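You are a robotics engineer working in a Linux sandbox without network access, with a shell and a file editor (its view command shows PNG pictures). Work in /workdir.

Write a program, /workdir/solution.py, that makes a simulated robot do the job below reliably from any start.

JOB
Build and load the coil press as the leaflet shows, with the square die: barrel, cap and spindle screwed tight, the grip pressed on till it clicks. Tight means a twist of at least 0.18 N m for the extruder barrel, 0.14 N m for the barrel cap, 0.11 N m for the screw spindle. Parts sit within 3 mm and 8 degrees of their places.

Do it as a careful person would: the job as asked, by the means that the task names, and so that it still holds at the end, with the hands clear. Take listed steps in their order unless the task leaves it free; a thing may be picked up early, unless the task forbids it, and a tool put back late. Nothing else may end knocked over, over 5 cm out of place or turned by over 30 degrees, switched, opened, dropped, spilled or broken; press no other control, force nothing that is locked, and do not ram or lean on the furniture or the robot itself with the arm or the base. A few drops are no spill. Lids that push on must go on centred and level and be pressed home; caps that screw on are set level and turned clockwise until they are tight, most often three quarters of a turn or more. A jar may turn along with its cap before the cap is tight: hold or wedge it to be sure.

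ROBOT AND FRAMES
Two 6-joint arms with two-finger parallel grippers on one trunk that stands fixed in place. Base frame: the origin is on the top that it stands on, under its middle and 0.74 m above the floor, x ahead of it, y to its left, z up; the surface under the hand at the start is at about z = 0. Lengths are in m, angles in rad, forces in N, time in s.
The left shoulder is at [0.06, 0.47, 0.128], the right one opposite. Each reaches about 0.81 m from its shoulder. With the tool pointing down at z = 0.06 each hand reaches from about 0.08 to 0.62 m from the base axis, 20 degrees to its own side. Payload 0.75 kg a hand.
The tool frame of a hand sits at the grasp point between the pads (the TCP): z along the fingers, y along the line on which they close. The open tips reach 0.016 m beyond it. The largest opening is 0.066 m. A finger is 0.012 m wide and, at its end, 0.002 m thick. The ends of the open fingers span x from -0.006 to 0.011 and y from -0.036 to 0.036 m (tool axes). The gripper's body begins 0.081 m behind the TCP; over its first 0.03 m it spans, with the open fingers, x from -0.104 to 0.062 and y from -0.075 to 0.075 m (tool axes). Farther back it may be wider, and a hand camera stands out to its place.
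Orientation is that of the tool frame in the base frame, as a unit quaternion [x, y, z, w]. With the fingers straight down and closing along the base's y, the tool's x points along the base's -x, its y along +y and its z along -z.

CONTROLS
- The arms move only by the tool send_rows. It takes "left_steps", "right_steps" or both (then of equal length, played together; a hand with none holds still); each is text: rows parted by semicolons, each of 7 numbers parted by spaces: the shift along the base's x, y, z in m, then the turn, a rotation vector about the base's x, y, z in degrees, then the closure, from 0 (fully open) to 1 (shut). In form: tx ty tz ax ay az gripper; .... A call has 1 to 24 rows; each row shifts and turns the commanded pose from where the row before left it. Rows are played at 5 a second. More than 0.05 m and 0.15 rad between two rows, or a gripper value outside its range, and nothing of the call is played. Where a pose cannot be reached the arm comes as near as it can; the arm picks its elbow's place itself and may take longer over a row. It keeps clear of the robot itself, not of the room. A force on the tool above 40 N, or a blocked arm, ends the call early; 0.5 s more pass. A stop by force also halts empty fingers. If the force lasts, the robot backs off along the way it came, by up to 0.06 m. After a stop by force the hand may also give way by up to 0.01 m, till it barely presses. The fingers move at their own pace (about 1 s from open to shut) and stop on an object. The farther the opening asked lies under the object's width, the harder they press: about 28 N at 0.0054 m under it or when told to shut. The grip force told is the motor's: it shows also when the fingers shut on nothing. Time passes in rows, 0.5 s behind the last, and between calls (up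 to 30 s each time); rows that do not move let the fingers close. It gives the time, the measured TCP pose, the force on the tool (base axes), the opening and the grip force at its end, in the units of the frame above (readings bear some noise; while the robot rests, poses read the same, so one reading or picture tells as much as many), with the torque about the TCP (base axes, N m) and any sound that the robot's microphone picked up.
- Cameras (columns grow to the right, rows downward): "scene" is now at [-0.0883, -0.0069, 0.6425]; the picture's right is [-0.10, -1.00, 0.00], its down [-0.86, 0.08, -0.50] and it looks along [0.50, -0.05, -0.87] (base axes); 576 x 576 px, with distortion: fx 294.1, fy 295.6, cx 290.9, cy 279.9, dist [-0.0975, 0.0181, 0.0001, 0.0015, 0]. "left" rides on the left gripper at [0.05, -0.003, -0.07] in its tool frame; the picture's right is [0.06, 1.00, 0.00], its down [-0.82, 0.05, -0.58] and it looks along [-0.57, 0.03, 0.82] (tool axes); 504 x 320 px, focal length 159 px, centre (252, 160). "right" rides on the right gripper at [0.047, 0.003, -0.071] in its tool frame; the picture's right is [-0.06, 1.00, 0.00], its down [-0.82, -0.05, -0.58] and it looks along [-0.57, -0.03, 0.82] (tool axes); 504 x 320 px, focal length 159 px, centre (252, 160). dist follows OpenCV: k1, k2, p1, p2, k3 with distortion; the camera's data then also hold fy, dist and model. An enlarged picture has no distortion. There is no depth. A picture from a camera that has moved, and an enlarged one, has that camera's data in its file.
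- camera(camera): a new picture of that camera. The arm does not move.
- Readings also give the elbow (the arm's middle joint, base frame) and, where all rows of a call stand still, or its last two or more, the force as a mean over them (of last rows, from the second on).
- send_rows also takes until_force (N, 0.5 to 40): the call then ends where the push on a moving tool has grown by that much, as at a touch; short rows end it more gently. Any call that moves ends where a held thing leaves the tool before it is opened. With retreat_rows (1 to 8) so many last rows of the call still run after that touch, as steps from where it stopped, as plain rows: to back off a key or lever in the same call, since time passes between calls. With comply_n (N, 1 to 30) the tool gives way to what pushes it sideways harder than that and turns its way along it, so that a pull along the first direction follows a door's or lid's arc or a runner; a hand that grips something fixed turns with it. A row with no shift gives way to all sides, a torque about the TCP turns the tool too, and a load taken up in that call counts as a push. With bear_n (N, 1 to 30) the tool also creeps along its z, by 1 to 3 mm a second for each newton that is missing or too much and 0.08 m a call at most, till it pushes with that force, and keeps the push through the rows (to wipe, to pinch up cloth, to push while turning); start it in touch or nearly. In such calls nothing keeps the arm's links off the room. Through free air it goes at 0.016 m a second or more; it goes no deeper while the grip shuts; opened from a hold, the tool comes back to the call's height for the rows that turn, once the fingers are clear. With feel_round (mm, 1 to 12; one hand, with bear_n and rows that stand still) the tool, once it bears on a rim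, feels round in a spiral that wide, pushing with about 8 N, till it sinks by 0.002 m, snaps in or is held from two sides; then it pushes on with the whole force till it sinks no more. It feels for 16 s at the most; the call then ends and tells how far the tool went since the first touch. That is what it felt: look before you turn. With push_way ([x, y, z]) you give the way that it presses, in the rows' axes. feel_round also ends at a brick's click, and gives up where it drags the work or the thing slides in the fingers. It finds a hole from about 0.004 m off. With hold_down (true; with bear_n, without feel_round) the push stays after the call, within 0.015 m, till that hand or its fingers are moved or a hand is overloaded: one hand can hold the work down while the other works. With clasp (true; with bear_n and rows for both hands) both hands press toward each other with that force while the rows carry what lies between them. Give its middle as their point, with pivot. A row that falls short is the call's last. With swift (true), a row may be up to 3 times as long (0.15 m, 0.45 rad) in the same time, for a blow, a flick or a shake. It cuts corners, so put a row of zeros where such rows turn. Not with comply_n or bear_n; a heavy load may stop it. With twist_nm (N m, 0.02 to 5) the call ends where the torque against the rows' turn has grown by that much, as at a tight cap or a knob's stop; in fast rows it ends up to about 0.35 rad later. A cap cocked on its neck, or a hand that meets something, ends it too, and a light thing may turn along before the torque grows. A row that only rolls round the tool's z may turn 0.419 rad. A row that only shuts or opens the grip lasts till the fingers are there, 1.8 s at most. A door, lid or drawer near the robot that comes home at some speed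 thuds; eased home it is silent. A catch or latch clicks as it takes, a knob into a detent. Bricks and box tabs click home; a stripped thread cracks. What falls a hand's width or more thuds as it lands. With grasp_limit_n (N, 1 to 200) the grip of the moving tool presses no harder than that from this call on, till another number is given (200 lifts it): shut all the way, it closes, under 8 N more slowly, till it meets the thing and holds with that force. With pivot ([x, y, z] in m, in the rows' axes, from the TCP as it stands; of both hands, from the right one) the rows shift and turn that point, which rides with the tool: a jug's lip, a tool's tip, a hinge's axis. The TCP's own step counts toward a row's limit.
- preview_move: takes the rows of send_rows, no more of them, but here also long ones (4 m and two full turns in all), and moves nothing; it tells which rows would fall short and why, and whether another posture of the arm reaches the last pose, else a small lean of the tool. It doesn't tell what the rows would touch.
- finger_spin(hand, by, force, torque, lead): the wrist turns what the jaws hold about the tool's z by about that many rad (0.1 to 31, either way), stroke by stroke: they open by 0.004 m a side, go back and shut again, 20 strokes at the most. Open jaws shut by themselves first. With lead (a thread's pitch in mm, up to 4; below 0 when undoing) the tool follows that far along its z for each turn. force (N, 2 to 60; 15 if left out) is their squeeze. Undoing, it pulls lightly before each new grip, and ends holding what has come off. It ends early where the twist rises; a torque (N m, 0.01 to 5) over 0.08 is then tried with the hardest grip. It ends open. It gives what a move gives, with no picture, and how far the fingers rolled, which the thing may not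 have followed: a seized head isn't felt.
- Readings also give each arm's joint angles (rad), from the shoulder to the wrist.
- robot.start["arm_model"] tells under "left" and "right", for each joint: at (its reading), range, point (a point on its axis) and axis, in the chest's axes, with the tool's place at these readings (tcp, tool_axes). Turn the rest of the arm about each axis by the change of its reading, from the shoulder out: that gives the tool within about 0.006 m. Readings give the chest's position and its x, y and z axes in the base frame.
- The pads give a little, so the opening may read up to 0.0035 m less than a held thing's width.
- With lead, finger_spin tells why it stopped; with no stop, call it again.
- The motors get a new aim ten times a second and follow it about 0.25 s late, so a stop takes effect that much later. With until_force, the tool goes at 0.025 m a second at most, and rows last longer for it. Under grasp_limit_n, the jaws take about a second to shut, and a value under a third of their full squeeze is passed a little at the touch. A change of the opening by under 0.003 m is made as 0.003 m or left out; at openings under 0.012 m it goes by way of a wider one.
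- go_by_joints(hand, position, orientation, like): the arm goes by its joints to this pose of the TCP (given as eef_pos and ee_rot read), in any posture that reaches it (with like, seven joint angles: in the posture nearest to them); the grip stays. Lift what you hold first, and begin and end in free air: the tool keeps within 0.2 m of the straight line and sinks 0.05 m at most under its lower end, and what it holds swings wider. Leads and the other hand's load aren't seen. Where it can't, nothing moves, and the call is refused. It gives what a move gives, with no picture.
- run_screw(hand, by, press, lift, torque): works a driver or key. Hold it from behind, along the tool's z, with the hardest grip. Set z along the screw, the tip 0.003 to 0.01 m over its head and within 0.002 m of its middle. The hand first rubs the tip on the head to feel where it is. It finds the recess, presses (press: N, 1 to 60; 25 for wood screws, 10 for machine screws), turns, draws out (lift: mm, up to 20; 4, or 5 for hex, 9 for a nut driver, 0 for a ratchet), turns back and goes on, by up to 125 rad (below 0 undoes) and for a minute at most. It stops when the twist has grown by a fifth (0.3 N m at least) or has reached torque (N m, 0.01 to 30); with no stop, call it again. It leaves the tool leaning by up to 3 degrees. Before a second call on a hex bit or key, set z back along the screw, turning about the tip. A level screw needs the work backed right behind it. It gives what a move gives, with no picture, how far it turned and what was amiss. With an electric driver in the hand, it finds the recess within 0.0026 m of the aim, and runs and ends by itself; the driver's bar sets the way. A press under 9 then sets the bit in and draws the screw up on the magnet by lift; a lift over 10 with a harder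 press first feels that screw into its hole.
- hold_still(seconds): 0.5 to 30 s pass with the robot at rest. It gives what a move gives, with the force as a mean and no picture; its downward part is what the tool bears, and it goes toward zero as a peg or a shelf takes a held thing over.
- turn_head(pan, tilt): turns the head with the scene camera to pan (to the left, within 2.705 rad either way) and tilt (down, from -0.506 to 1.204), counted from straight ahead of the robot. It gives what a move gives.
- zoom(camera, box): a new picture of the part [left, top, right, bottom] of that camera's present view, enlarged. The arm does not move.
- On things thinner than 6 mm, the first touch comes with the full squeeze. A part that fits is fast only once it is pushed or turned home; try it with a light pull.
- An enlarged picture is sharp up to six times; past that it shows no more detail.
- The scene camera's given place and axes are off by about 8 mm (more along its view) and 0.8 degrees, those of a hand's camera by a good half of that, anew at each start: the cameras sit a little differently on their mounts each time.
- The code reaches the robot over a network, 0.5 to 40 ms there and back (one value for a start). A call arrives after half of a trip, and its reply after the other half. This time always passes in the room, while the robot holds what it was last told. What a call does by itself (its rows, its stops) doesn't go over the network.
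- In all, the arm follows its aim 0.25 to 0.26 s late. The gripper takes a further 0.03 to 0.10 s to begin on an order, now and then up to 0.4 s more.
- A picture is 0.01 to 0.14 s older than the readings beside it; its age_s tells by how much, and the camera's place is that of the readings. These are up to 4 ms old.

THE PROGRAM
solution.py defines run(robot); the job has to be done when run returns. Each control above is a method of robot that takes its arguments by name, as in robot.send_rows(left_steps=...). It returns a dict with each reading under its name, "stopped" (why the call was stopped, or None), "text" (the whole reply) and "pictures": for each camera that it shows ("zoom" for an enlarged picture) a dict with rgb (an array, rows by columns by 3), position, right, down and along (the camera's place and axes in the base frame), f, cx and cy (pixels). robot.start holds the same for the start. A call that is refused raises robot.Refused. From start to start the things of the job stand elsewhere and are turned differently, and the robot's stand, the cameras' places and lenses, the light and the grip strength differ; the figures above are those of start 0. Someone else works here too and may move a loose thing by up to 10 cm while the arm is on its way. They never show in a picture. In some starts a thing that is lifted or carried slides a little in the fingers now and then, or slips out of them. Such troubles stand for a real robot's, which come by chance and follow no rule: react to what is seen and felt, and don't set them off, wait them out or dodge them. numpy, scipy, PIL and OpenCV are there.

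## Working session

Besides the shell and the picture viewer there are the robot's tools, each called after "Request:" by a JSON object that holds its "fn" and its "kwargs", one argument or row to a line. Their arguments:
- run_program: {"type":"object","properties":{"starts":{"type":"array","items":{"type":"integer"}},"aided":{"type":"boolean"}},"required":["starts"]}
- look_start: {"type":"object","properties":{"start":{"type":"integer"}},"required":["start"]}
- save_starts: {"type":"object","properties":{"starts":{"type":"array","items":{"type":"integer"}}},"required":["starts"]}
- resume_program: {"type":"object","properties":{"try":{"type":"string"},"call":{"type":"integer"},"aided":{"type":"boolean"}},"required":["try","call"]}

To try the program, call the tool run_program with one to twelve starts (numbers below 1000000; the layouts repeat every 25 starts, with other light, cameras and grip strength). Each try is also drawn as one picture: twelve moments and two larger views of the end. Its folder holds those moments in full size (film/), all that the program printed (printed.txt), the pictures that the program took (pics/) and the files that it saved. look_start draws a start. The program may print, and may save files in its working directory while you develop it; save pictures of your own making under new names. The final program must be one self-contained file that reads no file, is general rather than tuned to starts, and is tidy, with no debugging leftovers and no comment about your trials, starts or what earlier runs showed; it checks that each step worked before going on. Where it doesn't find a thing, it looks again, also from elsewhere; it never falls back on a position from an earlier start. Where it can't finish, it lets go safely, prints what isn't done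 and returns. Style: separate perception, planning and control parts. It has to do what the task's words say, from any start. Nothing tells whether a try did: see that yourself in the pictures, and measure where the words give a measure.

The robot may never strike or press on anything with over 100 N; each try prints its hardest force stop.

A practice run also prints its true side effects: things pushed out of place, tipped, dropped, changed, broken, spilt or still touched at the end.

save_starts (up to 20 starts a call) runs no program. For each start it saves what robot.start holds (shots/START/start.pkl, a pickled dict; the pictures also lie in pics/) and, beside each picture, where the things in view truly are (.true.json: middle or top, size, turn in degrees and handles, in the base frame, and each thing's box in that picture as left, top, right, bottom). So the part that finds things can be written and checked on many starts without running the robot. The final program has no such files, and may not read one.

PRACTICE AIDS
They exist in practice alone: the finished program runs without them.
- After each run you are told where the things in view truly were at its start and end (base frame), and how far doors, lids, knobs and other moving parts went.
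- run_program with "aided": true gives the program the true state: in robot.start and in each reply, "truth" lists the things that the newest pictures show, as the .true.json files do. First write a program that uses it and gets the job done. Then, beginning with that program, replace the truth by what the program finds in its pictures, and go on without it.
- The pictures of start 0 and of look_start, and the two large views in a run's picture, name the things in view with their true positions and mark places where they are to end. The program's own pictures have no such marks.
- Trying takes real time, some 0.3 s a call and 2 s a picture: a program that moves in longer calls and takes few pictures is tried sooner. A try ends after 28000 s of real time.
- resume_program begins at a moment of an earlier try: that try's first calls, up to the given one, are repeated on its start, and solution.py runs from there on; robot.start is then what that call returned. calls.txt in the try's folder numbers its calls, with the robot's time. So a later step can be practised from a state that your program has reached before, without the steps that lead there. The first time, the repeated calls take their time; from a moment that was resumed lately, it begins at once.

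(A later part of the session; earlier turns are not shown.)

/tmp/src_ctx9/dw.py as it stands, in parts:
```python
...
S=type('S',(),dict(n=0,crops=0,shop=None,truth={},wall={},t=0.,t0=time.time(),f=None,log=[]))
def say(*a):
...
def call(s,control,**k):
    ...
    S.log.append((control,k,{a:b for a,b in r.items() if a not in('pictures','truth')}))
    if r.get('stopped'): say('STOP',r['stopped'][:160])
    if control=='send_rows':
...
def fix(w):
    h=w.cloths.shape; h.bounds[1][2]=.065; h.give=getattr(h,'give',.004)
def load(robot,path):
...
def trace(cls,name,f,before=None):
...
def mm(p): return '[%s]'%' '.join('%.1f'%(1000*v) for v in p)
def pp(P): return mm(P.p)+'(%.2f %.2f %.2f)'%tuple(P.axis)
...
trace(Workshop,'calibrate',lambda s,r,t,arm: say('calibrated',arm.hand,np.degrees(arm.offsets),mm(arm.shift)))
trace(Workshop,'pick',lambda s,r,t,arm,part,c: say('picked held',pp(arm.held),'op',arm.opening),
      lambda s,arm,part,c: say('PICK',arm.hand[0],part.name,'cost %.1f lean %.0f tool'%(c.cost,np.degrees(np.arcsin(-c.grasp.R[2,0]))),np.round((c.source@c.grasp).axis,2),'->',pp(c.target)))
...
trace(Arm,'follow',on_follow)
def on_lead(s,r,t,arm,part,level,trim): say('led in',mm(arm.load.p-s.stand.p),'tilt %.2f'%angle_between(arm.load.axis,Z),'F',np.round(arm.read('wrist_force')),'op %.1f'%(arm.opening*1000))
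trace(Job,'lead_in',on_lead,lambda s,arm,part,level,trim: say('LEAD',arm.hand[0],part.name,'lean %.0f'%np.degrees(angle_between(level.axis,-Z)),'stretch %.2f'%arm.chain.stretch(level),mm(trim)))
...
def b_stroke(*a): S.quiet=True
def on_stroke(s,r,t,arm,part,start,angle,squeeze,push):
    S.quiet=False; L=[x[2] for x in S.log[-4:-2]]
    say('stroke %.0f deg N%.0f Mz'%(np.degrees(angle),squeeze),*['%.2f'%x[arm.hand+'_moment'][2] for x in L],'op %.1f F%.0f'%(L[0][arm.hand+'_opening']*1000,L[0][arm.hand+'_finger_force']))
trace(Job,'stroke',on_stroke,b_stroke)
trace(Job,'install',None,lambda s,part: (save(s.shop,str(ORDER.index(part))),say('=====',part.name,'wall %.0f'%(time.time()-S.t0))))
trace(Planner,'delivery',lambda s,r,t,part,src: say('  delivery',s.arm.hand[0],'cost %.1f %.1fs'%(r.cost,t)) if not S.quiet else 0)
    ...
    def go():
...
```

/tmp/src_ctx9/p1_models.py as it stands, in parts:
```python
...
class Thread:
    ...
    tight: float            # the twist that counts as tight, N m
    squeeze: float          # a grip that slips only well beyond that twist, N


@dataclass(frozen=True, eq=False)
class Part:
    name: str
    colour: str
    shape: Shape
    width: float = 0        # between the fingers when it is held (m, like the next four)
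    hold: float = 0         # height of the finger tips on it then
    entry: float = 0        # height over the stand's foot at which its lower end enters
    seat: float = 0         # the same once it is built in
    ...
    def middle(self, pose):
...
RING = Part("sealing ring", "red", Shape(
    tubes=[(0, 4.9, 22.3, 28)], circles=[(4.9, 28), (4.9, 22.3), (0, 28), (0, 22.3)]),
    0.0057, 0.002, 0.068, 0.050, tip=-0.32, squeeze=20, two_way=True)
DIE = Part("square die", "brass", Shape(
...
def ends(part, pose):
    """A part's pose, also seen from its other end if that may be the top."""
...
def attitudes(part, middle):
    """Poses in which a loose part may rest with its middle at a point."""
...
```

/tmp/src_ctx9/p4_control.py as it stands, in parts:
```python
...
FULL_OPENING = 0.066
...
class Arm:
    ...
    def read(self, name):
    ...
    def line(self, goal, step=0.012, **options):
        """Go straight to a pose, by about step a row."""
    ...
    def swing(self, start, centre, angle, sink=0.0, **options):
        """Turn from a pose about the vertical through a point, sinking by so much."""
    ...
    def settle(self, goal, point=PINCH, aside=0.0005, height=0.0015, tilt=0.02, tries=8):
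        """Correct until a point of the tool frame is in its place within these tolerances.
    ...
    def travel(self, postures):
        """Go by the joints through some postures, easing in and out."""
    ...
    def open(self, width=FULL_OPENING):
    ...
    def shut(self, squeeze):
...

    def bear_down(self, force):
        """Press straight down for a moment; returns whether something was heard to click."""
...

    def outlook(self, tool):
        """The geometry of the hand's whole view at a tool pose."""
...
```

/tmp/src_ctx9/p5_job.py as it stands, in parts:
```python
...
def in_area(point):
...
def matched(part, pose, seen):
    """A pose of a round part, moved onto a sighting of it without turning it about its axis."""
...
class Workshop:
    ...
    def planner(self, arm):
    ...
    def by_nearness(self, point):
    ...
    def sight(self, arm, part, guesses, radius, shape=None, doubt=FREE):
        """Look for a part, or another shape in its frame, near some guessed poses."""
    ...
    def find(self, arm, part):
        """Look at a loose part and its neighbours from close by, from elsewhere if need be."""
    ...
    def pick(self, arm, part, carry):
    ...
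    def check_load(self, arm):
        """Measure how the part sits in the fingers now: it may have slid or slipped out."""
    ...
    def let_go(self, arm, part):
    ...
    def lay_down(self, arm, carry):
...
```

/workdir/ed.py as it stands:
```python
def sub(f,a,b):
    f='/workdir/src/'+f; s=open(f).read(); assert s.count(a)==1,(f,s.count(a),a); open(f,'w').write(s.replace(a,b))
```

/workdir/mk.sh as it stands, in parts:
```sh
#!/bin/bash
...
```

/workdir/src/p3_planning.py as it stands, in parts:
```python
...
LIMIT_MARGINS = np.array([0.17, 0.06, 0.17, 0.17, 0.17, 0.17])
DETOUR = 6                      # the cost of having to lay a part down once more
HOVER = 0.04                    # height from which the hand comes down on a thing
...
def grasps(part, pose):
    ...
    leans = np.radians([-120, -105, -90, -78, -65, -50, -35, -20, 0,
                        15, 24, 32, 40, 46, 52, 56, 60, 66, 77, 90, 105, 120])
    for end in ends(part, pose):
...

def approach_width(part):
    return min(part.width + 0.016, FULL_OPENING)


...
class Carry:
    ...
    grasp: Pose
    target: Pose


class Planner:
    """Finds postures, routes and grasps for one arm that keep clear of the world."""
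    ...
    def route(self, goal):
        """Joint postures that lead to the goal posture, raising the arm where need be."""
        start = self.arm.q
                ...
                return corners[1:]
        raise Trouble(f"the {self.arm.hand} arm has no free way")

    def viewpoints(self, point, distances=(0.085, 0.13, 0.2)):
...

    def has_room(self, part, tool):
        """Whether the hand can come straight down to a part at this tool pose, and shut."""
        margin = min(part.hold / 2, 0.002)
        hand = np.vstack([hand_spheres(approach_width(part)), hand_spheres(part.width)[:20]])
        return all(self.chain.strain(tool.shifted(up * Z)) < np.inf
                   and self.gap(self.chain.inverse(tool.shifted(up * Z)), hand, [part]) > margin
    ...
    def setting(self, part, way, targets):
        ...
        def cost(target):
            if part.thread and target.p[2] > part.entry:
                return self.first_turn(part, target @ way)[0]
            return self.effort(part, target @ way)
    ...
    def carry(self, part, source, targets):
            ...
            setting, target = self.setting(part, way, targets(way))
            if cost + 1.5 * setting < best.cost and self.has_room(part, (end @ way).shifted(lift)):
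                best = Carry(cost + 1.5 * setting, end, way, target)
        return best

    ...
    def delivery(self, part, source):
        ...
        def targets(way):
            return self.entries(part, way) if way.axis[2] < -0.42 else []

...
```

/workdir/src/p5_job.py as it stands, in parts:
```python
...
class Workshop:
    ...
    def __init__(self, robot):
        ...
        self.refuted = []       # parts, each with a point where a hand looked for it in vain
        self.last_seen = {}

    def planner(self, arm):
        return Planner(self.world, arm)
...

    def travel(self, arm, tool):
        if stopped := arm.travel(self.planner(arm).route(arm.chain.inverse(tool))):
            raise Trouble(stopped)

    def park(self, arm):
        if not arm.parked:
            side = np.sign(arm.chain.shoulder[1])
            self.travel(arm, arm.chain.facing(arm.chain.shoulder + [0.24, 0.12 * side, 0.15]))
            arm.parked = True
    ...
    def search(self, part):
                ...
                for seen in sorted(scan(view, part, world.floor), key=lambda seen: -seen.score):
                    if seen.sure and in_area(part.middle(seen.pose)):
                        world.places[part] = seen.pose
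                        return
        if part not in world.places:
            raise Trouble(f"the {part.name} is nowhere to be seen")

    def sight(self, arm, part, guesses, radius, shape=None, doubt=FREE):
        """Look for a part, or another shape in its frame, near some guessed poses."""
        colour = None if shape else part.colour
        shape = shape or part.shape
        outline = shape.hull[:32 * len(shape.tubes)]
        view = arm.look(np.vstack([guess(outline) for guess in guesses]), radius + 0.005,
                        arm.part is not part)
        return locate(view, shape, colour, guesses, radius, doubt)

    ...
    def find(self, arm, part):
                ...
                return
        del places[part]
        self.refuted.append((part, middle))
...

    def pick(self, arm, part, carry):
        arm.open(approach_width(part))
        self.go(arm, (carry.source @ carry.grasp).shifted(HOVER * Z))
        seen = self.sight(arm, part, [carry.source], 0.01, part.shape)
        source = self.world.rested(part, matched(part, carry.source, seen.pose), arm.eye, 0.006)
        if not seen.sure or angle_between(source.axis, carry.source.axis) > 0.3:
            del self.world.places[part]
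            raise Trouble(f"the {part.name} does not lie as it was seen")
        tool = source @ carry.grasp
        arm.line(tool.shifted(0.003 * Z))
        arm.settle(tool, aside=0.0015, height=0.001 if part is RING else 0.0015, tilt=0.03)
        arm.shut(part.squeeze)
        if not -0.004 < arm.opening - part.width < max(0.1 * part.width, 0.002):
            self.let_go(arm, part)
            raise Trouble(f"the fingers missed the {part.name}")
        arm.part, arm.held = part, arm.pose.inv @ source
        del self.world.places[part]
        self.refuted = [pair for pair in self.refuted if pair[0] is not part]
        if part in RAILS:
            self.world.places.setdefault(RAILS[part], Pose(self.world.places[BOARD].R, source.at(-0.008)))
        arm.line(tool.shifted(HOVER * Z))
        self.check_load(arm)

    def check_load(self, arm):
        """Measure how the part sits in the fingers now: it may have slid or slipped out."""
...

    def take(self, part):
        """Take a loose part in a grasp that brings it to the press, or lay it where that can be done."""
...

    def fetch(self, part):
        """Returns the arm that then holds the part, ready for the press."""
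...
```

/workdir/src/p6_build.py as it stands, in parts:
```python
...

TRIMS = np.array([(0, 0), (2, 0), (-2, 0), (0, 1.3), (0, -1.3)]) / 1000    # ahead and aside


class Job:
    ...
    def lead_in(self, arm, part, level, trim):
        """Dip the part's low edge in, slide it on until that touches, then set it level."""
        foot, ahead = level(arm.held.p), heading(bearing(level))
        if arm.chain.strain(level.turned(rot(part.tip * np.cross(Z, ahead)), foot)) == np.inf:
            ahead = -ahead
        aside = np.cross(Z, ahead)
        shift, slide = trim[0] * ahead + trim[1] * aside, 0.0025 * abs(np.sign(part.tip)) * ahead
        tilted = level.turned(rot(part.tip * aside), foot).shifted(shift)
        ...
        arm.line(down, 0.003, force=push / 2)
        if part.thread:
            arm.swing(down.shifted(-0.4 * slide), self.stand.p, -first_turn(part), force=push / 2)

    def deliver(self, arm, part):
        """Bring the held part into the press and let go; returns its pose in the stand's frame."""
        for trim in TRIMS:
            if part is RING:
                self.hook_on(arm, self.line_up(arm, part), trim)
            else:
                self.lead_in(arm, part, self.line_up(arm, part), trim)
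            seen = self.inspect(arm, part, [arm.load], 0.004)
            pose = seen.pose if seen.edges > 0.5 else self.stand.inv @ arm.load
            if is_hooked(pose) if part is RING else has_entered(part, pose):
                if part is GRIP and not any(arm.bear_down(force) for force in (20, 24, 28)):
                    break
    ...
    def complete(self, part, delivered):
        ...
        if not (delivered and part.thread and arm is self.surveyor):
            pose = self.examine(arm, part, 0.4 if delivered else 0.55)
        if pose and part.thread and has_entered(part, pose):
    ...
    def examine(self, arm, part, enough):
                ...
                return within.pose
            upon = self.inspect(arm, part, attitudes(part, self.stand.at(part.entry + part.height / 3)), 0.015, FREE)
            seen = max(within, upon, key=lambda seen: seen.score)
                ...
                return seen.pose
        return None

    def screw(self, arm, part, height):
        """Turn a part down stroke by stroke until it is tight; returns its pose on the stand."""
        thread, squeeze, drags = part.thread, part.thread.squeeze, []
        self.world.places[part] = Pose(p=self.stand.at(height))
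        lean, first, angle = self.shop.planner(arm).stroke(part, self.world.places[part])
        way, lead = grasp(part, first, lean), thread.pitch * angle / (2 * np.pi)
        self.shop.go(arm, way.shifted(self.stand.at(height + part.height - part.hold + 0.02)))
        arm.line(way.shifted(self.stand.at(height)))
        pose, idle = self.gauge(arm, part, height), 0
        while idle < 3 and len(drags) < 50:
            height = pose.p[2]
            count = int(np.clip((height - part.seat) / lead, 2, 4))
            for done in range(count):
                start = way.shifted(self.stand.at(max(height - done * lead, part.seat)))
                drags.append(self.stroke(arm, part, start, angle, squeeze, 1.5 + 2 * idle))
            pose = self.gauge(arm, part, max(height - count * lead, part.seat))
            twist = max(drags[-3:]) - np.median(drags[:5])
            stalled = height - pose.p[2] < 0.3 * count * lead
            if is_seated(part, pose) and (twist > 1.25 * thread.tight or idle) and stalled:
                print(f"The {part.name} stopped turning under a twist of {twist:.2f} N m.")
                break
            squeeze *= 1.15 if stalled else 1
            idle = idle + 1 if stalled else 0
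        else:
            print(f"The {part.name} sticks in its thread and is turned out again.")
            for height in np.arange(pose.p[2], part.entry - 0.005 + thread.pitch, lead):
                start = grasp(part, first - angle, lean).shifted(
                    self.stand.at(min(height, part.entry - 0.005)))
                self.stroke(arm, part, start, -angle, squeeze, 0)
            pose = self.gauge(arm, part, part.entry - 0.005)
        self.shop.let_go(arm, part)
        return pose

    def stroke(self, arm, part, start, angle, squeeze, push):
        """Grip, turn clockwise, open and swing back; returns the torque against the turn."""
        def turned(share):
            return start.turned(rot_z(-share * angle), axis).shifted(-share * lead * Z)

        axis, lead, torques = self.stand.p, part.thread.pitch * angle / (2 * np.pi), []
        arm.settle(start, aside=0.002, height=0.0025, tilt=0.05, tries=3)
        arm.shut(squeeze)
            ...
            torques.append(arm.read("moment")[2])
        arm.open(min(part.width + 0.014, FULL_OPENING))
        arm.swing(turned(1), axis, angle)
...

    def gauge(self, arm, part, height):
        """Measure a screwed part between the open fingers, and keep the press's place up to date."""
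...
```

```bash
cd /workdir && cat > /tmp/e.py <<'E'
from ed import sub
def between(f,a,b,new):
    p='/workdir/src/'+f; s=open(p).read(); assert s.count(a)==1,(f,a,s.count(a)); i=s.index(a); j=s.index(b,i); open(p,'w').write(s[:i]+new+s[j:])
f='p1_models.py'
sub(f,"0.0057, 0.002, 0.068, 0.050,","0.0057, 0.0028, 0.068, 0.050,")
f='p3_planning.py'
sub(f,"DETOUR = 6 ","DETOUR = 9 ")
sub(f,'''def approach_width(part):
    return min(part.width + 0.016, FULL_OPENING)
''','''def approach_width(part, spare=0.016):
    return min(part.width + spare, FULL_OPENING)
''')
sub(f,'''    target: Pose

''','''    target: Pose
    opening: float = None       # of the fingers as they come down on it

''')
sub(f,'''    def has_room(self, part, tool):
        """Whether the hand can come straight down to a part at this tool pose, and shut."""
        margin = min(part.hold / 2, 0.002)
        hand = np.vstack([hand_spheres(approach_width(part)), hand_spheres(part.width)[:20]])
''','''    def has_room(self, part, tool, opening=None):
        """Whether the hand can come straight down to a part at this tool pose, and shut."""
        margin = min(part.hold / 2, 0.002)
        hand = np.vstack([hand_spheres(opening or approach_width(part)),
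                          hand_spheres(part.width)[:20]])
''')
sub(f,'''            if cost + 1.5 * setting < best.cost and self.has_room(part, (end @ way).shifted(lift)):
                best = Carry(cost + 1.5 * setting, end, way, target)
''','''            for risk, spare in ((0, 0.016), (1.5, 0.006)):
                carry = Carry(cost + risk + 1.5 * setting, end, way, target, approach_width(part, spare))
                if carry.cost < best.cost and self.has_room(part, (end @ way).shifted(lift), carry.opening):
                    best = carry
''')
sub(f,'''            if part.thread and target.p[2] > part.entry:
''','''            if part.thread and target.p[2] > part.entry:    # on the press
''')
f='p4_control.py'
between(f,"    def bear_down(self, force):","    def outlook",'''    def bear_down(self):
        """Press straight down ever harder, then ease off; returns whether something clicked."""
        goal = self.pose.shifted(-0.002 * Z)
        for force in (10, 18, 24, 29, 34):
            stopped = self.line(goal, force=-force * Z, rest=3)
            clicked = any(sound in self.link.now["text"] for sound in ("snap", "click"))
            if clicked or stopped:
                break
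        self.line(self.pose, force=0 * Z)
        return clicked

''')
f='p5_job.py'
sub(f,'''        self.last_seen = {}
''','''        self.last_seen = {}
        self.misses = 0         # how often in a row the fingers have shut beside a part
''')
between(f,"    def travel(self, arm, tool):","    def park",'''    def travel(self, arm, tool):
        for _ in range(3):
            if self.planner(arm).gap(arm.q) < 0.004:
                arm.line(arm.pose.shifted(0.015 * Z - 0.01 * arm.pose.axis))
        if stopped := arm.travel(self.planner(arm).route(arm.chain.inverse(tool))):
            raise Trouble(stopped)

''')
between(f,"            if seen.sure and in_area(part.middle(seen.pose)):\n                pose = max(ends","        del places[part]",'''            if seen.sure and in_area(part.middle(seen.pose)):
                pose = max(ends(part, seen.pose), key=lambda end: end.axis[2])
                if part.stands and 0.8 < pose.axis[2] < 0.994:      # a tilt shows poorly from above
                    guess = pose.turned(turn_onto(pose.axis, Z), part.middle(pose))
                    upright = self.sight(arm, part, [guess], 0.005, doubt=UPRIGHT)
                    pose = upright.pose if upright.score > seen.score - 0.1 else pose
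                places[part] = self.world.rested(part, matched(part, pose, pose), arm.eye, 0.002)
                self.last_seen[part] = part.middle(places[part])
                for other in self.world.neighbours(part):
                    seen = self.sight(arm, other, [places[other]], 0.012)
                    if seen.sure:
                        places[other] = self.world.rested(other, seen.pose, arm.eye, 0.002)
                return
''')
between(f,"    def pick(self, arm, part, carry):","        arm.part, arm.held = part",'''    def pick(self, arm, part, carry):
        """Take a part up; returns false if from right above it turns out to lie differently."""
        arm.open(carry.opening)
        self.go(arm, (carry.source @ carry.grasp).shifted(HOVER * Z))
        seen = self.sight(arm, part, [carry.source], 0.01, part.shape)
        if not seen.sure:
            del self.world.places[part]
            raise Trouble(f"the {part.name} does not lie as it was seen")
        source = self.world.rested(part, matched(part, carry.source, seen.pose), arm.eye, 0.006)
        self.world.places[part] = source
        if angle_between(source.axis, carry.source.axis) > 0.25:
            return False
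        tool = (source @ carry.grasp).shifted(-0.0015 * (self.misses % 3) * Z)
        arm.line(tool.shifted(0.003 * Z))
        arm.settle(tool, aside=0.0015, height=0.001 if part is RING else 0.0015, tilt=0.03)
        arm.shut(part.squeeze)
        if not -0.004 < arm.opening - part.width < max(0.1 * part.width, 0.002):
            self.misses += 1
            self.let_go(arm, part)
            raise Trouble(f"the fingers missed the {part.name}")
        self.misses = 0
''')
sub(f,'''        arm.line(tool.shifted(HOVER * Z))
        self.check_load(arm)
''','''        arm.line(tool.shifted(HOVER * Z))
        self.check_load(arm)
        return True
''')
between(f,"    def take(self, part):","    def fetch",'''    def choose(self, arm, part):
        """The best way for an arm to carry a loose part, and whether that leads to the press."""
        direct = self.planner(arm).delivery(part, self.world.places[part])
        if direct.cost > 2.1:
            staged = ferrying(self.world, part, arm, self.builder, direct.cost + 0.5)
            if staged.cost < np.inf:
                return staged, False
        return direct, True

    def take(self, part):
        """Take a loose part in a grasp that brings it to the press, or lay it where that can be done."""
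        source = self.world.places[part]
        costs = {arm: self.planner(arm).delivery(part, source).cost for arm in self.arms}
        arms = [arm for arm in self.by_nearness(source.p)
                if self.planner(arm).viewpoints(part.middle(source))]
        for arm in sorted(arms, key=lambda arm: min(costs[arm], 2.1)):
            self.find(arm, part)
            for _ in range(2):
                carry, direct = self.choose(arm, part)
                if carry.cost == np.inf:
                    break
                if self.pick(arm, part, carry):
                    return None if direct else self.lay_down(arm, carry)
        self.cloths.shape.give += 0.008
        if not arms:
            self.refuted.append((part, part.middle(self.world.places.pop(part))))
        raise Trouble(f"no hand can take the {part.name} as it lies")

''')
f='p6_build.py'
sub(f,'''        """Dip the part's low edge in, slide it on until that touches, then set it level."""
''','''        """Dip the part's low edge in, slide it on until that touches, then set it level.

        Returns the angle by which it was then turned into its thread.
        """
        turn = self.shop.planner(arm).first_turn(part, level)[1] if part.thread else 0
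''')
sub(f,'''        if part.thread:
            arm.swing(down.shifted(-0.4 * slide), self.stand.p, -first_turn(part), force=push / 2)
''','''        if part.thread:
            arm.swing(down.shifted(-0.4 * slide), self.stand.p, -turn, force=push / 2)
        return turn
''')
sub(f,'''            if part is RING:
                self.hook_on(arm, self.line_up(arm, part), trim)
            else:
                self.lead_in(arm, part, self.line_up(arm, part), trim)
''','''            level, turn = self.line_up(arm, part), 0
            if part is RING:
                self.hook_on(arm, level, trim)
            else:
                turn = self.lead_in(arm, part, level, trim)
''')
sub(f,"not any(arm.bear_down(force) for force in (20, 24, 28))","not arm.bear_down()")
sub(f,'''            if part.thread:
                arm.swing(arm.pose, self.stand.p, first_turn(part), force=Z)
''','''            if turn:
                arm.swing(arm.pose, self.stand.p, turn, force=Z)
''')
sub(f,"pose = self.examine(arm, part, 0.4 if delivered else 0.55)","pose = self.examine(arm, part, 0.4 if delivered and part is not RING else 0.55)")
between(f,"            upon = self.inspect(","        return None\n\n    def screw",'''            above = self.stand.at(part.entry + part.height / 3)
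            upon = self.inspect(arm, part, attitudes(part, above), 0.03, FREE)
            if upon.score > within.score and upon.sure and not is_seated(part, upon.pose):
                return upon.pose
            seen = max(within, upon, key=lambda seen: seen.score)
            if seen.score > (0.45 if seen is within and part is not RING else 0.55):
                return seen.pose
''')
between(f,"    def screw(self, arm, part, height):","    def gauge",'''    def screw(self, arm, part, height):
        """Turn a part down stroke by stroke until it is tight; returns its pose on the stand."""
        self.world.places[part] = Pose(p=self.stand.at(height))
        lean, first, angle = self.shop.planner(arm).stroke(part, self.world.places[part])
        way, lead = grasp(part, first, lean), part.thread.pitch * angle / (2 * np.pi)
        self.shop.go(arm, way.shifted(self.stand.at(height + part.height - part.hold + 0.02)))
        arm.line(way.shifted(self.stand.at(height)))
        pose, stalls = self.gauge(arm, part, height), 0
        while stalls < 3:
            height, stops = pose.p[2], []
            count = max(1 + int(0.001 / lead), min(int((height - part.seat) / lead), 4))
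            while len(stops) < count and sum(stops[-2:]) < 2:
                start = way.shifted(self.stand.at(max(height - len(stops) * lead, part.seat)))
                stops.append(self.stroke(arm, part, start, angle, stalls))
            pose = self.gauge(arm, part, max(height - count * lead, part.seat))
            stalls = stalls + 1 if height - pose.p[2] < 0.4 * len(stops) * lead else 0
            if is_seated(part, pose) and (sum(stops[-2:]) == 2 or stalls + any(stops) > 1):
                felt = f"withstands {TIGHTER * part.thread.tight:.2f} N m" if any(stops) else "turns no more"
                print(f"The {part.name} is down and {felt}.")
                break
        else:
            print(f"The {part.name} sticks in its thread and is turned out again.")
            top = part.entry - 0.005
            for height in np.arange(pose.p[2], top + part.thread.pitch, lead):
                start = grasp(part, first - angle, lean).shifted(self.stand.at(min(height, top)))
                self.stroke(arm, part, start, -angle, stalls)
            pose = self.gauge(arm, part, top)
        self.shop.let_go(arm, part)
        return pose

    def stroke(self, arm, part, start, angle, vigour):
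        """Grip, turn clockwise, open and swing back; returns whether a rising twist ended the turn."""
        axis, rise = self.stand.p, part.thread.pitch / (2 * np.pi)
        arm.settle(start, aside=0.002, height=0.0025, tilt=0.05, tries=3)
        arm.shut(part.thread.squeeze * 1.15 ** vigour)
        if angle > 0:
            stopped = arm.swing(start, axis, -angle, rise * angle, force=-(3 + vigour) * Z,
                                twist_nm=TIGHTER * part.thread.tight)
        else:
            stopped = arm.swing(start, axis, -angle, rise * angle, force=0 * Z)
        done = wrap(bearing(start) - bearing(arm.pose))
        arm.open(approach_width(part, 0.014))
        arm.swing(start.turned(rot_z(-done), axis).shifted(-rise * done * Z), axis, done)
        return "twist" in (stopped or "")

''')
sub(f,'''# ahead and aside
''','''# ahead and aside
TIGHTER = 1.3       # the twist that is sought, over the one that counts as tight
''')
sub('p5_job.py',"arm.open(min(part.width + 0.014, FULL_OPENING))","arm.open(approach_width(part, 0.014))")
f='dw.py'
between(f,"def on_stroke(","trace(Job,'stroke'",'''def on_stroke(s,r,t,arm,part,start,angle,vig):
    S.quiet=False; L=S.log[-3][2]
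    say('stroke %.0f deg v%d Mz %.2f'%(np.degrees(angle),vig,L[arm.hand+'_moment'][2]),'op %.1f F%.0f'%(L[arm.hand+'_opening']*1000,L[arm.hand+'_finger_force']),'TWIST' if r else '')
''')
sub(f,"say('picked held',pp(arm.held),'op',arm.opening),","say('picked held',pp(arm.held),'op',arm.opening) if r else say('lies otherwise'),")
sub(f,"say('led in',mm(arm.load.p-s.stand.p),","say('led in',r,mm(arm.load.p-s.stand.p),")
sub(f,"h.give=getattr(h,'give',.004)","h.give=getattr(h,'give',.004); w.misses=getattr(w,'misses',0)")
sub(f,"trace(Job,'install'","trace(Arm,'bear_down',lambda s,r,t: setattr(S,'lead',False),lambda s: setattr(S,'lead',True))\ntrace(Job,'install'")
sub(f,"if r.get('stopped'): say('STOP',r['stopped'][:160])","if r.get('stopped'): say('STOP',r['stopped'][:110])")
E
PYTHONPATH=. python /tmp/e.py; python build.py; grep -h STOP runs/052_start151/trace.txt | head -3; python - <<'E'
import pickle,sys
sys.path.insert(0,'/workdir/src')
from off import *
log=pickle.load(open('/workdir/runs/052_start151/log.pkl','rb'))[1]
print({a['stopped'][20:] for c,k,a in log if a.get('stopped')})
E
```

```text
#177 t634 STOP stopped in row 3 (right hand): the torque grew by the amount asked; the commanded pose is now the measured one
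#190 t652 STOP stopped in row 3 (right hand): the torque grew by the amount asked; the commanded pose is now the measured one
#210 t681 STOP stopped in row 4 (right hand): the torque grew by the amount asked; the commanded pose is now the measured one
{'ght hand): the torque grew by the amount asked; the commanded pose is now the measured one'}
```

```bash
cd /workdir && cat >> ed.py <<'E'
def between(f,a,b,new):
    p='/workdir/src/'+f; s=open(p).read(); assert s.count(a)==1,(f,a,s.count(a)); i=s.index(a); j=s.index(b,i); open(p,'w').write(s[:i]+new+s[j:])
E
cat > /tmp/e.py <<'E'
from ed import *
f='p3_planning.py'
sub(f,'''        """Joint postures that lead to the goal posture, raising the arm where need be."""''','''        """Joint postures that lead to the goal posture, raising the arm where need be, or None."""''')
sub(f,'''        raise Trouble(f"the {self.arm.hand} arm has no free way")
''','''        return None

    def escape(self):
        """A tool pose next to the present one at which the arm has more room."""
        steps = 0.015 * np.array(list(product((0, -1, 1), (0, -1, 1), (1, 0))))
        return max(map(self.arm.pose.shifted, steps), key=lambda tool: self.gap(self.chain.inverse(tool)))
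''')
f='p5_job.py'
between(f,"    def travel(self, arm, tool):","    def park",'''    def travel(self, arm, tool):
        for _ in range(3):
            if postures := self.planner(arm).route(arm.chain.inverse(tool)):
                if stopped := arm.travel(postures):
                    raise Trouble(stopped)
                return
            arm.line(self.planner(arm).escape())
        raise Trouble(f"the {arm.hand} arm has no free way")

''')
f='p6_build.py'
between(f,"    def screw(self, arm, part, height):","    def stroke",'''    def screw(self, arm, part, height):
        """Screw a part tight, or else out again if it sticks; returns its pose on the stand."""
        self.world.places[part] = Pose(p=self.stand.at(height))
        lean, first, angle = self.shop.planner(arm).stroke(part, self.world.places[part])
        way = grasp(part, first, lean)
        self.shop.go(arm, way.shifted(self.stand.at(height + part.height - part.hold + 0.02)))
        arm.line(way.shifted(self.stand.at(height)))
        pose, tight = self.tighten(arm, part, way, angle, self.gauge(arm, part, height))
        if not tight:
            print(f"The {part.name} sticks in its thread and is turned out again.")
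            top, lead = part.entry - 0.005, part.thread.rise * angle
            for height in np.arange(pose.p[2], top + part.thread.pitch, lead):
                start = grasp(part, first - angle, lean).shifted(self.stand.at(min(height, top)))
                self.stroke(arm, part, start, -angle, 3)
            pose = self.gauge(arm, part, top)
        self.shop.let_go(arm, part)
        return pose

    def tighten(self, arm, part, way, angle, pose):
        """Turn a part down stroke by stroke; returns its pose on the stand and whether it is tight."""
        lead, stalls = part.thread.rise * angle, 0
        for _ in range(20):
            height, stops = pose.p[2], []
            count = max(1 + int(0.001 / lead), min(int((height - part.seat) / lead), 4))
            while len(stops) < count and sum(stops[-2:]) < 2:
                start = way.shifted(self.stand.at(max(height - len(stops) * lead, part.seat)))
                stops.append(self.stroke(arm, part, start, angle, stalls))
            pose = self.gauge(arm, part, max(height - count * lead, part.seat))
            stalls = stalls + 1 if height - pose.p[2] < 0.4 * len(stops) * lead else 0
            if is_seated(part, pose) and (sum(stops[-2:]) == 2 or stalls + any(stops) > 1):
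                print(f"The {part.name} is down and turns no more",
                      f"under a twist of {part.thread.sought:.2f} N m." if any(stops) else
                      "before the fingers slip.")
                return pose, True
            if stalls == 3:
                break
        return pose, False

''')
between(f,"        axis, rise = self.stand.p, part.thread.pitch","    def gauge",'''        axis, thread = self.stand.p, part.thread
        arm.settle(start, aside=0.002, height=0.0025, tilt=0.05, tries=3)
        arm.shut(thread.squeeze * 1.15 ** vigour)
        options = {"force": -(3 + vigour) * Z, "twist_nm": thread.sought} if angle > 0 else {"force": Z}
        stopped = arm.swing(start, axis, -angle, thread.rise * angle, **options)
        done = wrap(bearing(start) - bearing(arm.pose))
        arm.open(approach_width(part, 0.014))
        arm.swing(start.turned(rot_z(-done), axis).shifted(-thread.rise * done * Z), axis, done)
        return "torque grew" in (stopped or "")

''')
sub(f,'''TIGHTER = 1.3       # the twist that is sought, over the one that counts as tight
''','')
sub('p1_models.py','''    squeeze: float          # a grip that slips only well beyond that twist, N
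''','''    squeeze: float          # a grip that slips only well beyond that twist, N

    @property
    def rise(self):
        return self.pitch / (2 * np.pi)

    @property
    def sought(self):
        """The twist at which turning ends, with a margin over the one that counts as tight."""
        return 1.3 * self.tight
''')
E
PYTHONPATH=. python /tmp/e.py; ./mk.sh; python -c "
import sys; sys.path.insert(0,'src'); import dw"; python exp/o3.py 17
```

```text
17 plu 3.3/0.4 | plu 2.6/- F1.0 | pis -/- F3.0 | cap 4.4/- F1.0 | spi -/- F9.5, -/- F9.4, -/- F9.6 | gri -/- F1.4
```

```bash
cd /workdir && cat > /tmp/e.py <<'E'
from ed import *
f='p3_planning.py'
between(f,"    spots = [spot for spot in free_spots(world, part, [arm, builder])","    level = Pose(",'''    stages = [(spot, taker) for spot in free_spots(world, part, [arm, builder])
              if mover.reaches(part, spot) and taker.reaches(part, spot)][:10]
    if arm is not builder:
        stages += [(spot, mover) for spot in free_spots(world, part, [arm])
                   if mover.reaches(part, spot)][:4]
''')
E
PYTHONPATH=. python /tmp/e.py; ./mk.sh; python exp/o3.py 17 10
```

```text
17 plu 3.3/0.4 | plu 2.6/- F1.0 | pis -/- F3.0 | cap 4.4/- F1.0 | spi -/- F9.2, -/- F9.1 12s, -/- F9.5 13s | gri -/- F1.4
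10 plu 4.4/- F4.0 | plu 2.4/- F1.0 | pis 2.4/- F1.6 | cap 3.4/- F3.3 | spi 3.9/- F4.3, 3.9/- F4.2, 4.0/- F4.3 | gri 2.6/- F3.0
```

```bash
cd /workdir && cat > /tmp/b.py <<'E'
exec(open('/tmp/a.py').read().split('for s,ks')[0])
for s in (17,):
    W,d=world(s); p=SPINDLE; W.built=ORDER[:7]; W.move_press(W.places[STAND])
    level = Pose(rot_y(np.pi / 2), (-p.height / 2, 0, p.shape.bounds[1][0]))
    T=Planner(W,L)
    for sp in [sp for sp in free_spots(W,p,[L]) if T.reaches(p,sp)][:4]:
        print(s,sp.round(2),['%.1f'%T.delivery(p,Pose(rot_z(y),sp)@level).cost for y in around(12)])
    for lean in (56,60,66):
        way=grasp(p,0,np.radians(lean)); print(lean,way.axis[2],[(T.effort(p,tg@way),L.chain.stretch((tg@way).shifted(.044*Z))) for tg in T.entries(p,way)[:1]])
E
python /tmp/b.py | sed "s/'inf'/-/g; s/'//g"
```

```text
17 [0.42 0.23 0.01] [-, -, -, -, -, -, -, -, -, -, -, -]
17 [0.46 0.23 0.01] [-, -, -, -, -, -, -, -, -, -, -, -]
17 [0.44 0.19 0.01] [-, -, -, -, -, -, -, -, -, -, -, -]
17 [0.44 0.15 0.01] [-, -, -, -, -, -, -, -, -, -, -, -]
56 -0.5591929034707467 [(inf, 1.0147373828526376)]
60 -0.5000000000000002 [(inf, 0.9939666976468011)]
66 -0.40673664307580004 [(np.float64(1.4514059465914007), 0.9649390753753133)]
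```

```bash
cd /workdir && cat > /tmp/e.py <<'E'
from ed import *
f='p3_planning.py'
sub(f,"if way.axis[2] < -0.42 else []","if way.axis[2] < (-0.42 if part.stands else -0.3) else []")
sub(f,"56, 60, 66, 77, 90, 105, 120])","56, 60, 66, 71, 77, 90, 105, 120])")
E
PYTHONPATH=. python /tmp/e.py; ./mk.sh; python exp/o3.py 17
```

```text
17 plu 3.3/0.4 | plu 2.6/- F1.0 | pis -/- F3.0 | cap 4.4/- F1.0 | spi 4.2/- F4.4 15s, 4.2/- F4.4 13s, 4.4/- F4.8 15s | gri -/- F1.4
```

Request:
{"fn": "run_program", "kwargs": {
  "starts": [167,185,190,177,179,180,181,182,184,188,194,197],
  "aided": true
}}

```text
start 167: the program ran to its end; ended at 3538 s after 1411 calls; force stops 6, the hardest at 40 N; side effects: none; picture: runs/053_start167/film.png
truly, at the start (base frame, m): extruder stand middle [0.458, -0.138, 0.046], turned 168.0 degrees; sealing ring middle [0.49, -0.345, 0.023], turned 90.0 degrees; square die middle [0.58, -0.295, 0.023], turned 90.0 degrees; terracotta clay plug middle [0.413, 0.012, 0.024], turned 33.0 degrees; white clay plug middle [0.405, 0.127, 0.024], turned -30.0 degrees; extruder piston middle [0.664, 0.041, 0.01], turned 132.0 degrees; extruder barrel middle [0.388, -0.332, 0.032], turned 79.0 degrees; barrel cap middle [0.474, 0.154, 0.023], turned 17.0 degrees; screw spindle middle [0.475, 0.235, 0.024], turned -27.0 degrees; black hand grip middle [0.622, 0.198, 0.022], turned -170.0 degrees; coil press leaflet middle [0.245, -0.033, 0.133], turned 89.0 degrees; strap die middle [0.58, -0.225, 0.023], turned 90.0 degrees; coil press ware board middle [0.51, -0.075, 0.02], turned 90.0 degrees; round die middle [0.58, -0.365, 0.023], turned 90.0 degrees; blue towel middle [0.323, -0.541, 0.019], its own corners [[0.266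, -0.623, 0.001], [0.216, -0.476, 0.002], [0.312, -0.466, 0.029], [0.437, -0.581, 0.001]], 25% lying open; teal t-shirt middle [0.382, 0.415, 0.035], its own corners (two of the hem, then the upper outer ends) [[0.462, 0.409, 0.002], [0.383, 0.389, 0.001], [0.364, 0.513, 0.001], [0.442, 0.342, 0.003]], the middle of its top edge [0.289, 0.467, 0.002], 18% lying open
truly, at the end (base frame, m): extruder stand middle [0.458, -0.138, 0.046], turned 168.0 degrees; sealing ring middle [0.456, -0.138, 0.064], turned -38.0 degrees; terracotta clay plug middle [0.457, -0.139, 0.098], turned 6.0 degrees; white clay plug middle [0.457, -0.139, 0.122], turned -80.0 degrees; extruder piston middle [0.457, -0.139, 0.144], turned 38.0 degrees; extruder barrel middle [0.458, -0.138, 0.114], turned -6.0 degrees; barrel cap middle [0.458, -0.138, 0.161], turned -125.0 degrees; screw spindle middle [0.418, 0.104, 0.024], turned -56.0 degrees; black hand grip middle [0.622, 0.198, 0.022], turned -170.0 degrees; blue towel middle [0.323, -0.541, 0.019], its own corners [[0.266, -0.623, 0.001], [0.216, -0.476, 0.002], [0.312, -0.466, 0.029], [0.437, -0.581, 0.001]], 25% lying open; teal t-shirt middle [0.382, 0.415, 0.035], its own corners (two of the hem, then the upper outer ends) [[0.462, 0.409, 0.002], [0.383, 0.389, 0.001], [0.364, 0.513, 0.001], [0.442, 0.342, 0.003]], the middle of its top edge [0.289, 0.467, 0.002], 18% lying open; folded teal t-shirt middle [0.545, 0.668, 0.031], turned 91.0 degrees; folded teal t-shirt middle [0.537, 0.663, 0.01], turned 89.0 degrees; round die middle [0.58, -0.365, 0.023], turned 90.0 degrees
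#94 The sealing ring stayed on the rim.
#112 The sealing ring stayed on the rim.
#129 The sealing ring stayed on the rim.
#142 The sealing ring stayed on the rim.
#160 The sealing ring stayed on the rim.
#169 Trouble: the sealing ring would not go in.
#201 The sealing ring stayed on the rim.
#220 The sealing ring is in place.
#245 The square die is in place.
#253 Trouble: the extruder barrel does not lie as it was seen.
#270 Trouble: the extruder barrel does not lie as it was seen.
#290 Trouble: the extruder barrel does not lie as it was seen.
#407 The extruder barrel is down and turns no more under a twist of 0.23 N m.
#409 The extruder barrel is in place.
#444 The terracotta clay plug is in place.
#501 The white clay plug is in place.
#561 The extruder piston is in place.
#594 Trouble: the barrel cap does not lie as it was seen.
#705 The barrel cap is down and turns no more under a twist of 0.18 N m.
#707 The barrel cap is in place.
#781 Trouble: no grasp of the screw spindle reaches the press.
#849 Trouble: no grasp of the screw spindle reaches the press.
#917 Trouble: no grasp of the screw spindle reaches the press.
#988 Trouble: no grasp of the screw spindle reaches the press.
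#1058 Trouble: no grasp of the screw spindle reaches the press.
#1128 Trouble: no grasp of the screw spindle reaches the press.
#1197 Trouble: no grasp of the screw spindle reaches the press.
#1265 Trouble: no grasp of the screw spindle reaches the press.
#1337 Trouble: no grasp of the screw spindle reaches the press.
#1409 Trouble: no grasp of the screw spindle reaches the press.
#1409 Stopped: the screw spindle could not be built in. Not built in: screw spindle, black hand grip.

start 185: the program ran to its end; ended at 810 s after 254 calls; force stops 0; side effects: none; picture: runs/053_start185/film.png
truly, at the start (base frame, m): extruder stand middle [0.479, -0.107, 0.046], turned 155.0 degrees; sealing ring middle [0.49, -0.345, 0.023], turned 90.0 degrees; square die middle [0.58, -0.295, 0.023], turned 90.0 degrees; terracotta clay plug middle [0.675, 0.029, 0.012], turned -36.0 degrees; white clay plug middle [0.417, 0.027, 0.024], turned 37.0 degrees; extruder piston middle [0.503, 0.048, 0.022], turned -107.0 degrees; extruder barrel middle [0.652, -0.33, 0.032], turned 6.0 degrees; barrel cap middle [0.408, 0.11, 0.023], turned 134.0 degrees; screw spindle middle [0.331, 0.238, 0.012], turned 159.0 degrees; black hand grip middle [0.583, 0.225, 0.022], turned -102.0 degrees; coil press leaflet middle [0.206, -0.119, 0.133], turned 102.0 degrees; round die middle [0.58, -0.365, 0.023], turned 90.0 degrees; strap die middle [0.58, -0.225, 0.023], turned 90.0 degrees; coil press ware board middle [0.51, -0.075, 0.02], turned 90.0 degrees; blue towel middle [0.322, -0.541, 0.019], its own corners [[0.266, -0.623, 0.001], [0.216, -0.476, 0.002], [0.312, -0.466, 0.029], [0.437, -0.581, 0.001]], 25% lying open; teal t-shirt middle [0.382, 0.415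, 0.035], its own corners (two of the hem, then the upper outer ends) [[0.462, 0.409, 0.002], [0.383, 0.389, 0.001], [0.364, 0.513, 0.001], [0.442, 0.341, 0.003]], the middle of its top edge [0.289, 0.467, 0.002], 18% lying open
truly, at the end (base frame, m): extruder stand middle [0.479, -0.107, 0.046], turned 155.0 degrees; sealing ring middle [0.478, -0.107, 0.065], turned 89.0 degrees; square die middle [0.479, -0.107, 0.082], turned 155.0 degrees; terracotta clay plug middle [0.675, 0.029, 0.012], turned -36.0 degrees; white clay plug middle [0.417, 0.027, 0.024], turned 37.0 degrees; extruder piston middle [0.503, 0.048, 0.022], turned -107.0 degrees; extruder barrel middle [0.653, -0.336, 0.031], turned -63.0 degrees; barrel cap middle [0.408, 0.11, 0.023], turned 134.0 degrees; screw spindle middle [0.331, 0.238, 0.012], turned 159.0 degrees; black hand grip middle [0.583, 0.225, 0.022], turned -102.0 degrees; blue towel middle [0.322, -0.541, 0.019], its own corners [[0.266, -0.623, 0.001], [0.216, -0.476, 0.002], [0.312, -0.466, 0.029], [0.437, -0.581, 0.001]], 25% lying open; teal t-shirt middle [0.382, 0.415, 0.035], its own corners (two of the hem, then the upper outer ends) [[0.462, 0.409, 0.002], [0.383, 0.389, 0.001], [0.364, 0.513, 0.001], [0.442, 0.341, 0.003]], the middle of its top edge [0.289, 0.467, 0.002], 18% lying open; folded teal t-shirt middle [0.546, 0.668, 0.031], turned 91.0 degrees; folded teal t-shirt middle [0.537, 0.663, 0.01], turned 89.0 degrees; round die middle [0.58, -0.365, 0.023], turned 90.0 degrees
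#91 The sealing ring is in place.
#122 The square die is not in its seat.
#133 Trouble: no hand can take the square die as it lies.
#145 Trouble: no hand can take the square die as it lies.
#157 Trouble: no hand can take the square die as it lies.
#169 Trouble: no hand can take the square die as it lies.
#181 Trouble: no hand can take the square die as it lies.
#193 Trouble: no hand can take the square die as it lies.
#205 Trouble: no hand can take the square die as it lies.
#218 Trouble: no hand can take the square die as it lies.
#252 The square die is not in its seat.
#252 Stopped: the square die could not be built in. Not built in: square die, extruder barrel, terracotta clay plug, white clay plug, extruder piston, barrel cap, screw spindle, black hand grip.

start 190: the program ran to its end; ended at 1935 s after 941 calls; force stops 0; side effects: none; picture: runs/053_start190/film.png
truly, at the start (base frame, m): extruder stand middle [0.601, 0.149, 0.045], turned -8.0 degrees; sealing ring middle [0.485, -0.344, 0.023], turned 89.0 degrees; square die middle [0.576, -0.295, 0.023], turned 89.0 degrees; terracotta clay plug middle [0.352, 0.06, 0.016], turned 85.0 degrees; white clay plug middle [0.639, 0.034, 0.024], turned 112.0 degrees; extruder piston middle [0.438, 0.0, 0.022], turned 28.0 degrees; extruder barrel middle [0.403, -0.245, 0.037], turned -139.0 degrees; barrel cap middle [0.439, 0.123, 0.023], turned 2.0 degrees; screw spindle middle [0.407, 0.18, 0.024], turned -118.0 degrees; black hand grip middle [0.572, 0.278, 0.018], turned 115.0 degrees; coil press leaflet middle [0.223, -0.082, 0.133], turned 88.0 degrees; coil press ware board middle [0.509, -0.074, 0.02], turned 89.0 degrees; strap die middle [0.577, -0.225, 0.023],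 turned 89.0 degrees; teal t-shirt middle [0.382, 0.415, 0.035], its own corners (two of the hem, then the upper outer ends) [[0.462, 0.409, 0.002], [0.383, 0.389, 0.001], [0.364, 0.513, 0.001], [0.442, 0.341, 0.003]], the middle of its top edge [0.289, 0.467, 0.002], 18% lying open; round die middle [0.575, -0.365, 0.023], turned 89.0 degrees
truly, at the end (base frame, m): extruder stand middle [0.599, 0.147, 0.045], turned -13.0 degrees; sealing ring middle [0.6, 0.148, 0.063], turned -172.0 degrees; terracotta clay plug middle [0.601, 0.148, 0.097], turned 103.0 degrees; white clay plug middle [0.602, 0.146, 0.121], turned 75.0 degrees; extruder barrel middle [0.601, 0.147, 0.113], turned -90.0 degrees; barrel cap middle [0.602, 0.147, 0.16], turned -60.0 degrees; screw spindle middle [0.603, 0.147, 0.192], turned 121.0 degrees; black hand grip middle [0.604, 0.147, 0.226], turned 35.0 degrees; blue towel middle [0.322, -0.541, 0.019], its own corners [[0.266, -0.623, 0.001], [0.216, -0.476, 0.002], [0.312, -0.466, 0.029], [0.437, -0.581, 0.001]], 25% lying open; teal t-shirt middle [0.382, 0.415, 0.035], its own corners (two of the hem, then the upper outer ends) [[0.462, 0.409, 0.002], [0.383, 0.389, 0.001], [0.364, 0.513, 0.001], [0.442, 0.341, 0.003]], the middle of its top edge [0.289, 0.467, 0.002], 18% lying open; folded teal t-shirt middle [0.546, 0.668, 0.031], turned 91.0 degrees; folded teal t-shirt middle [0.537, 0.663, 0.01], turned 89.0 degrees; round die middle [0.575, -0.364, 0.023], turned 89.0 degrees
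#121 The sealing ring is in place.
#170 The square die is in place.
#249 Trouble: no grasp of the extruder barrel reaches the press.
#323 Trouble: no grasp of the extruder barrel reaches the press.
#359 Trouble: the extruder barrel slipped out of the fingers.
#380 Trouble: stopped in row 6 (left hand): the held thing left the tool; the commanded pose is now the measured one.
#381 Trouble: the extruder barrel slipped out of the fingers.
#524 The extruder barrel is down and turns no more under a twist of 0.23 N m.
#526 The extruder barrel is in place.
#555 The terracotta clay plug is in place.
#582 The white clay plug stayed on the rim.
#602 The white clay plug is in place.
#631 The extruder piston is in place.
#731 The barrel cap is down and turns no more under a twist of 0.18 N m.
#733 The barrel cap is in place.
#900 The screw spindle is down and turns no more under a twist of 0.14 N m.
#902 The screw spindle is in place.
#939 The black hand grip is in place.
#939 The coil press is built and loaded.

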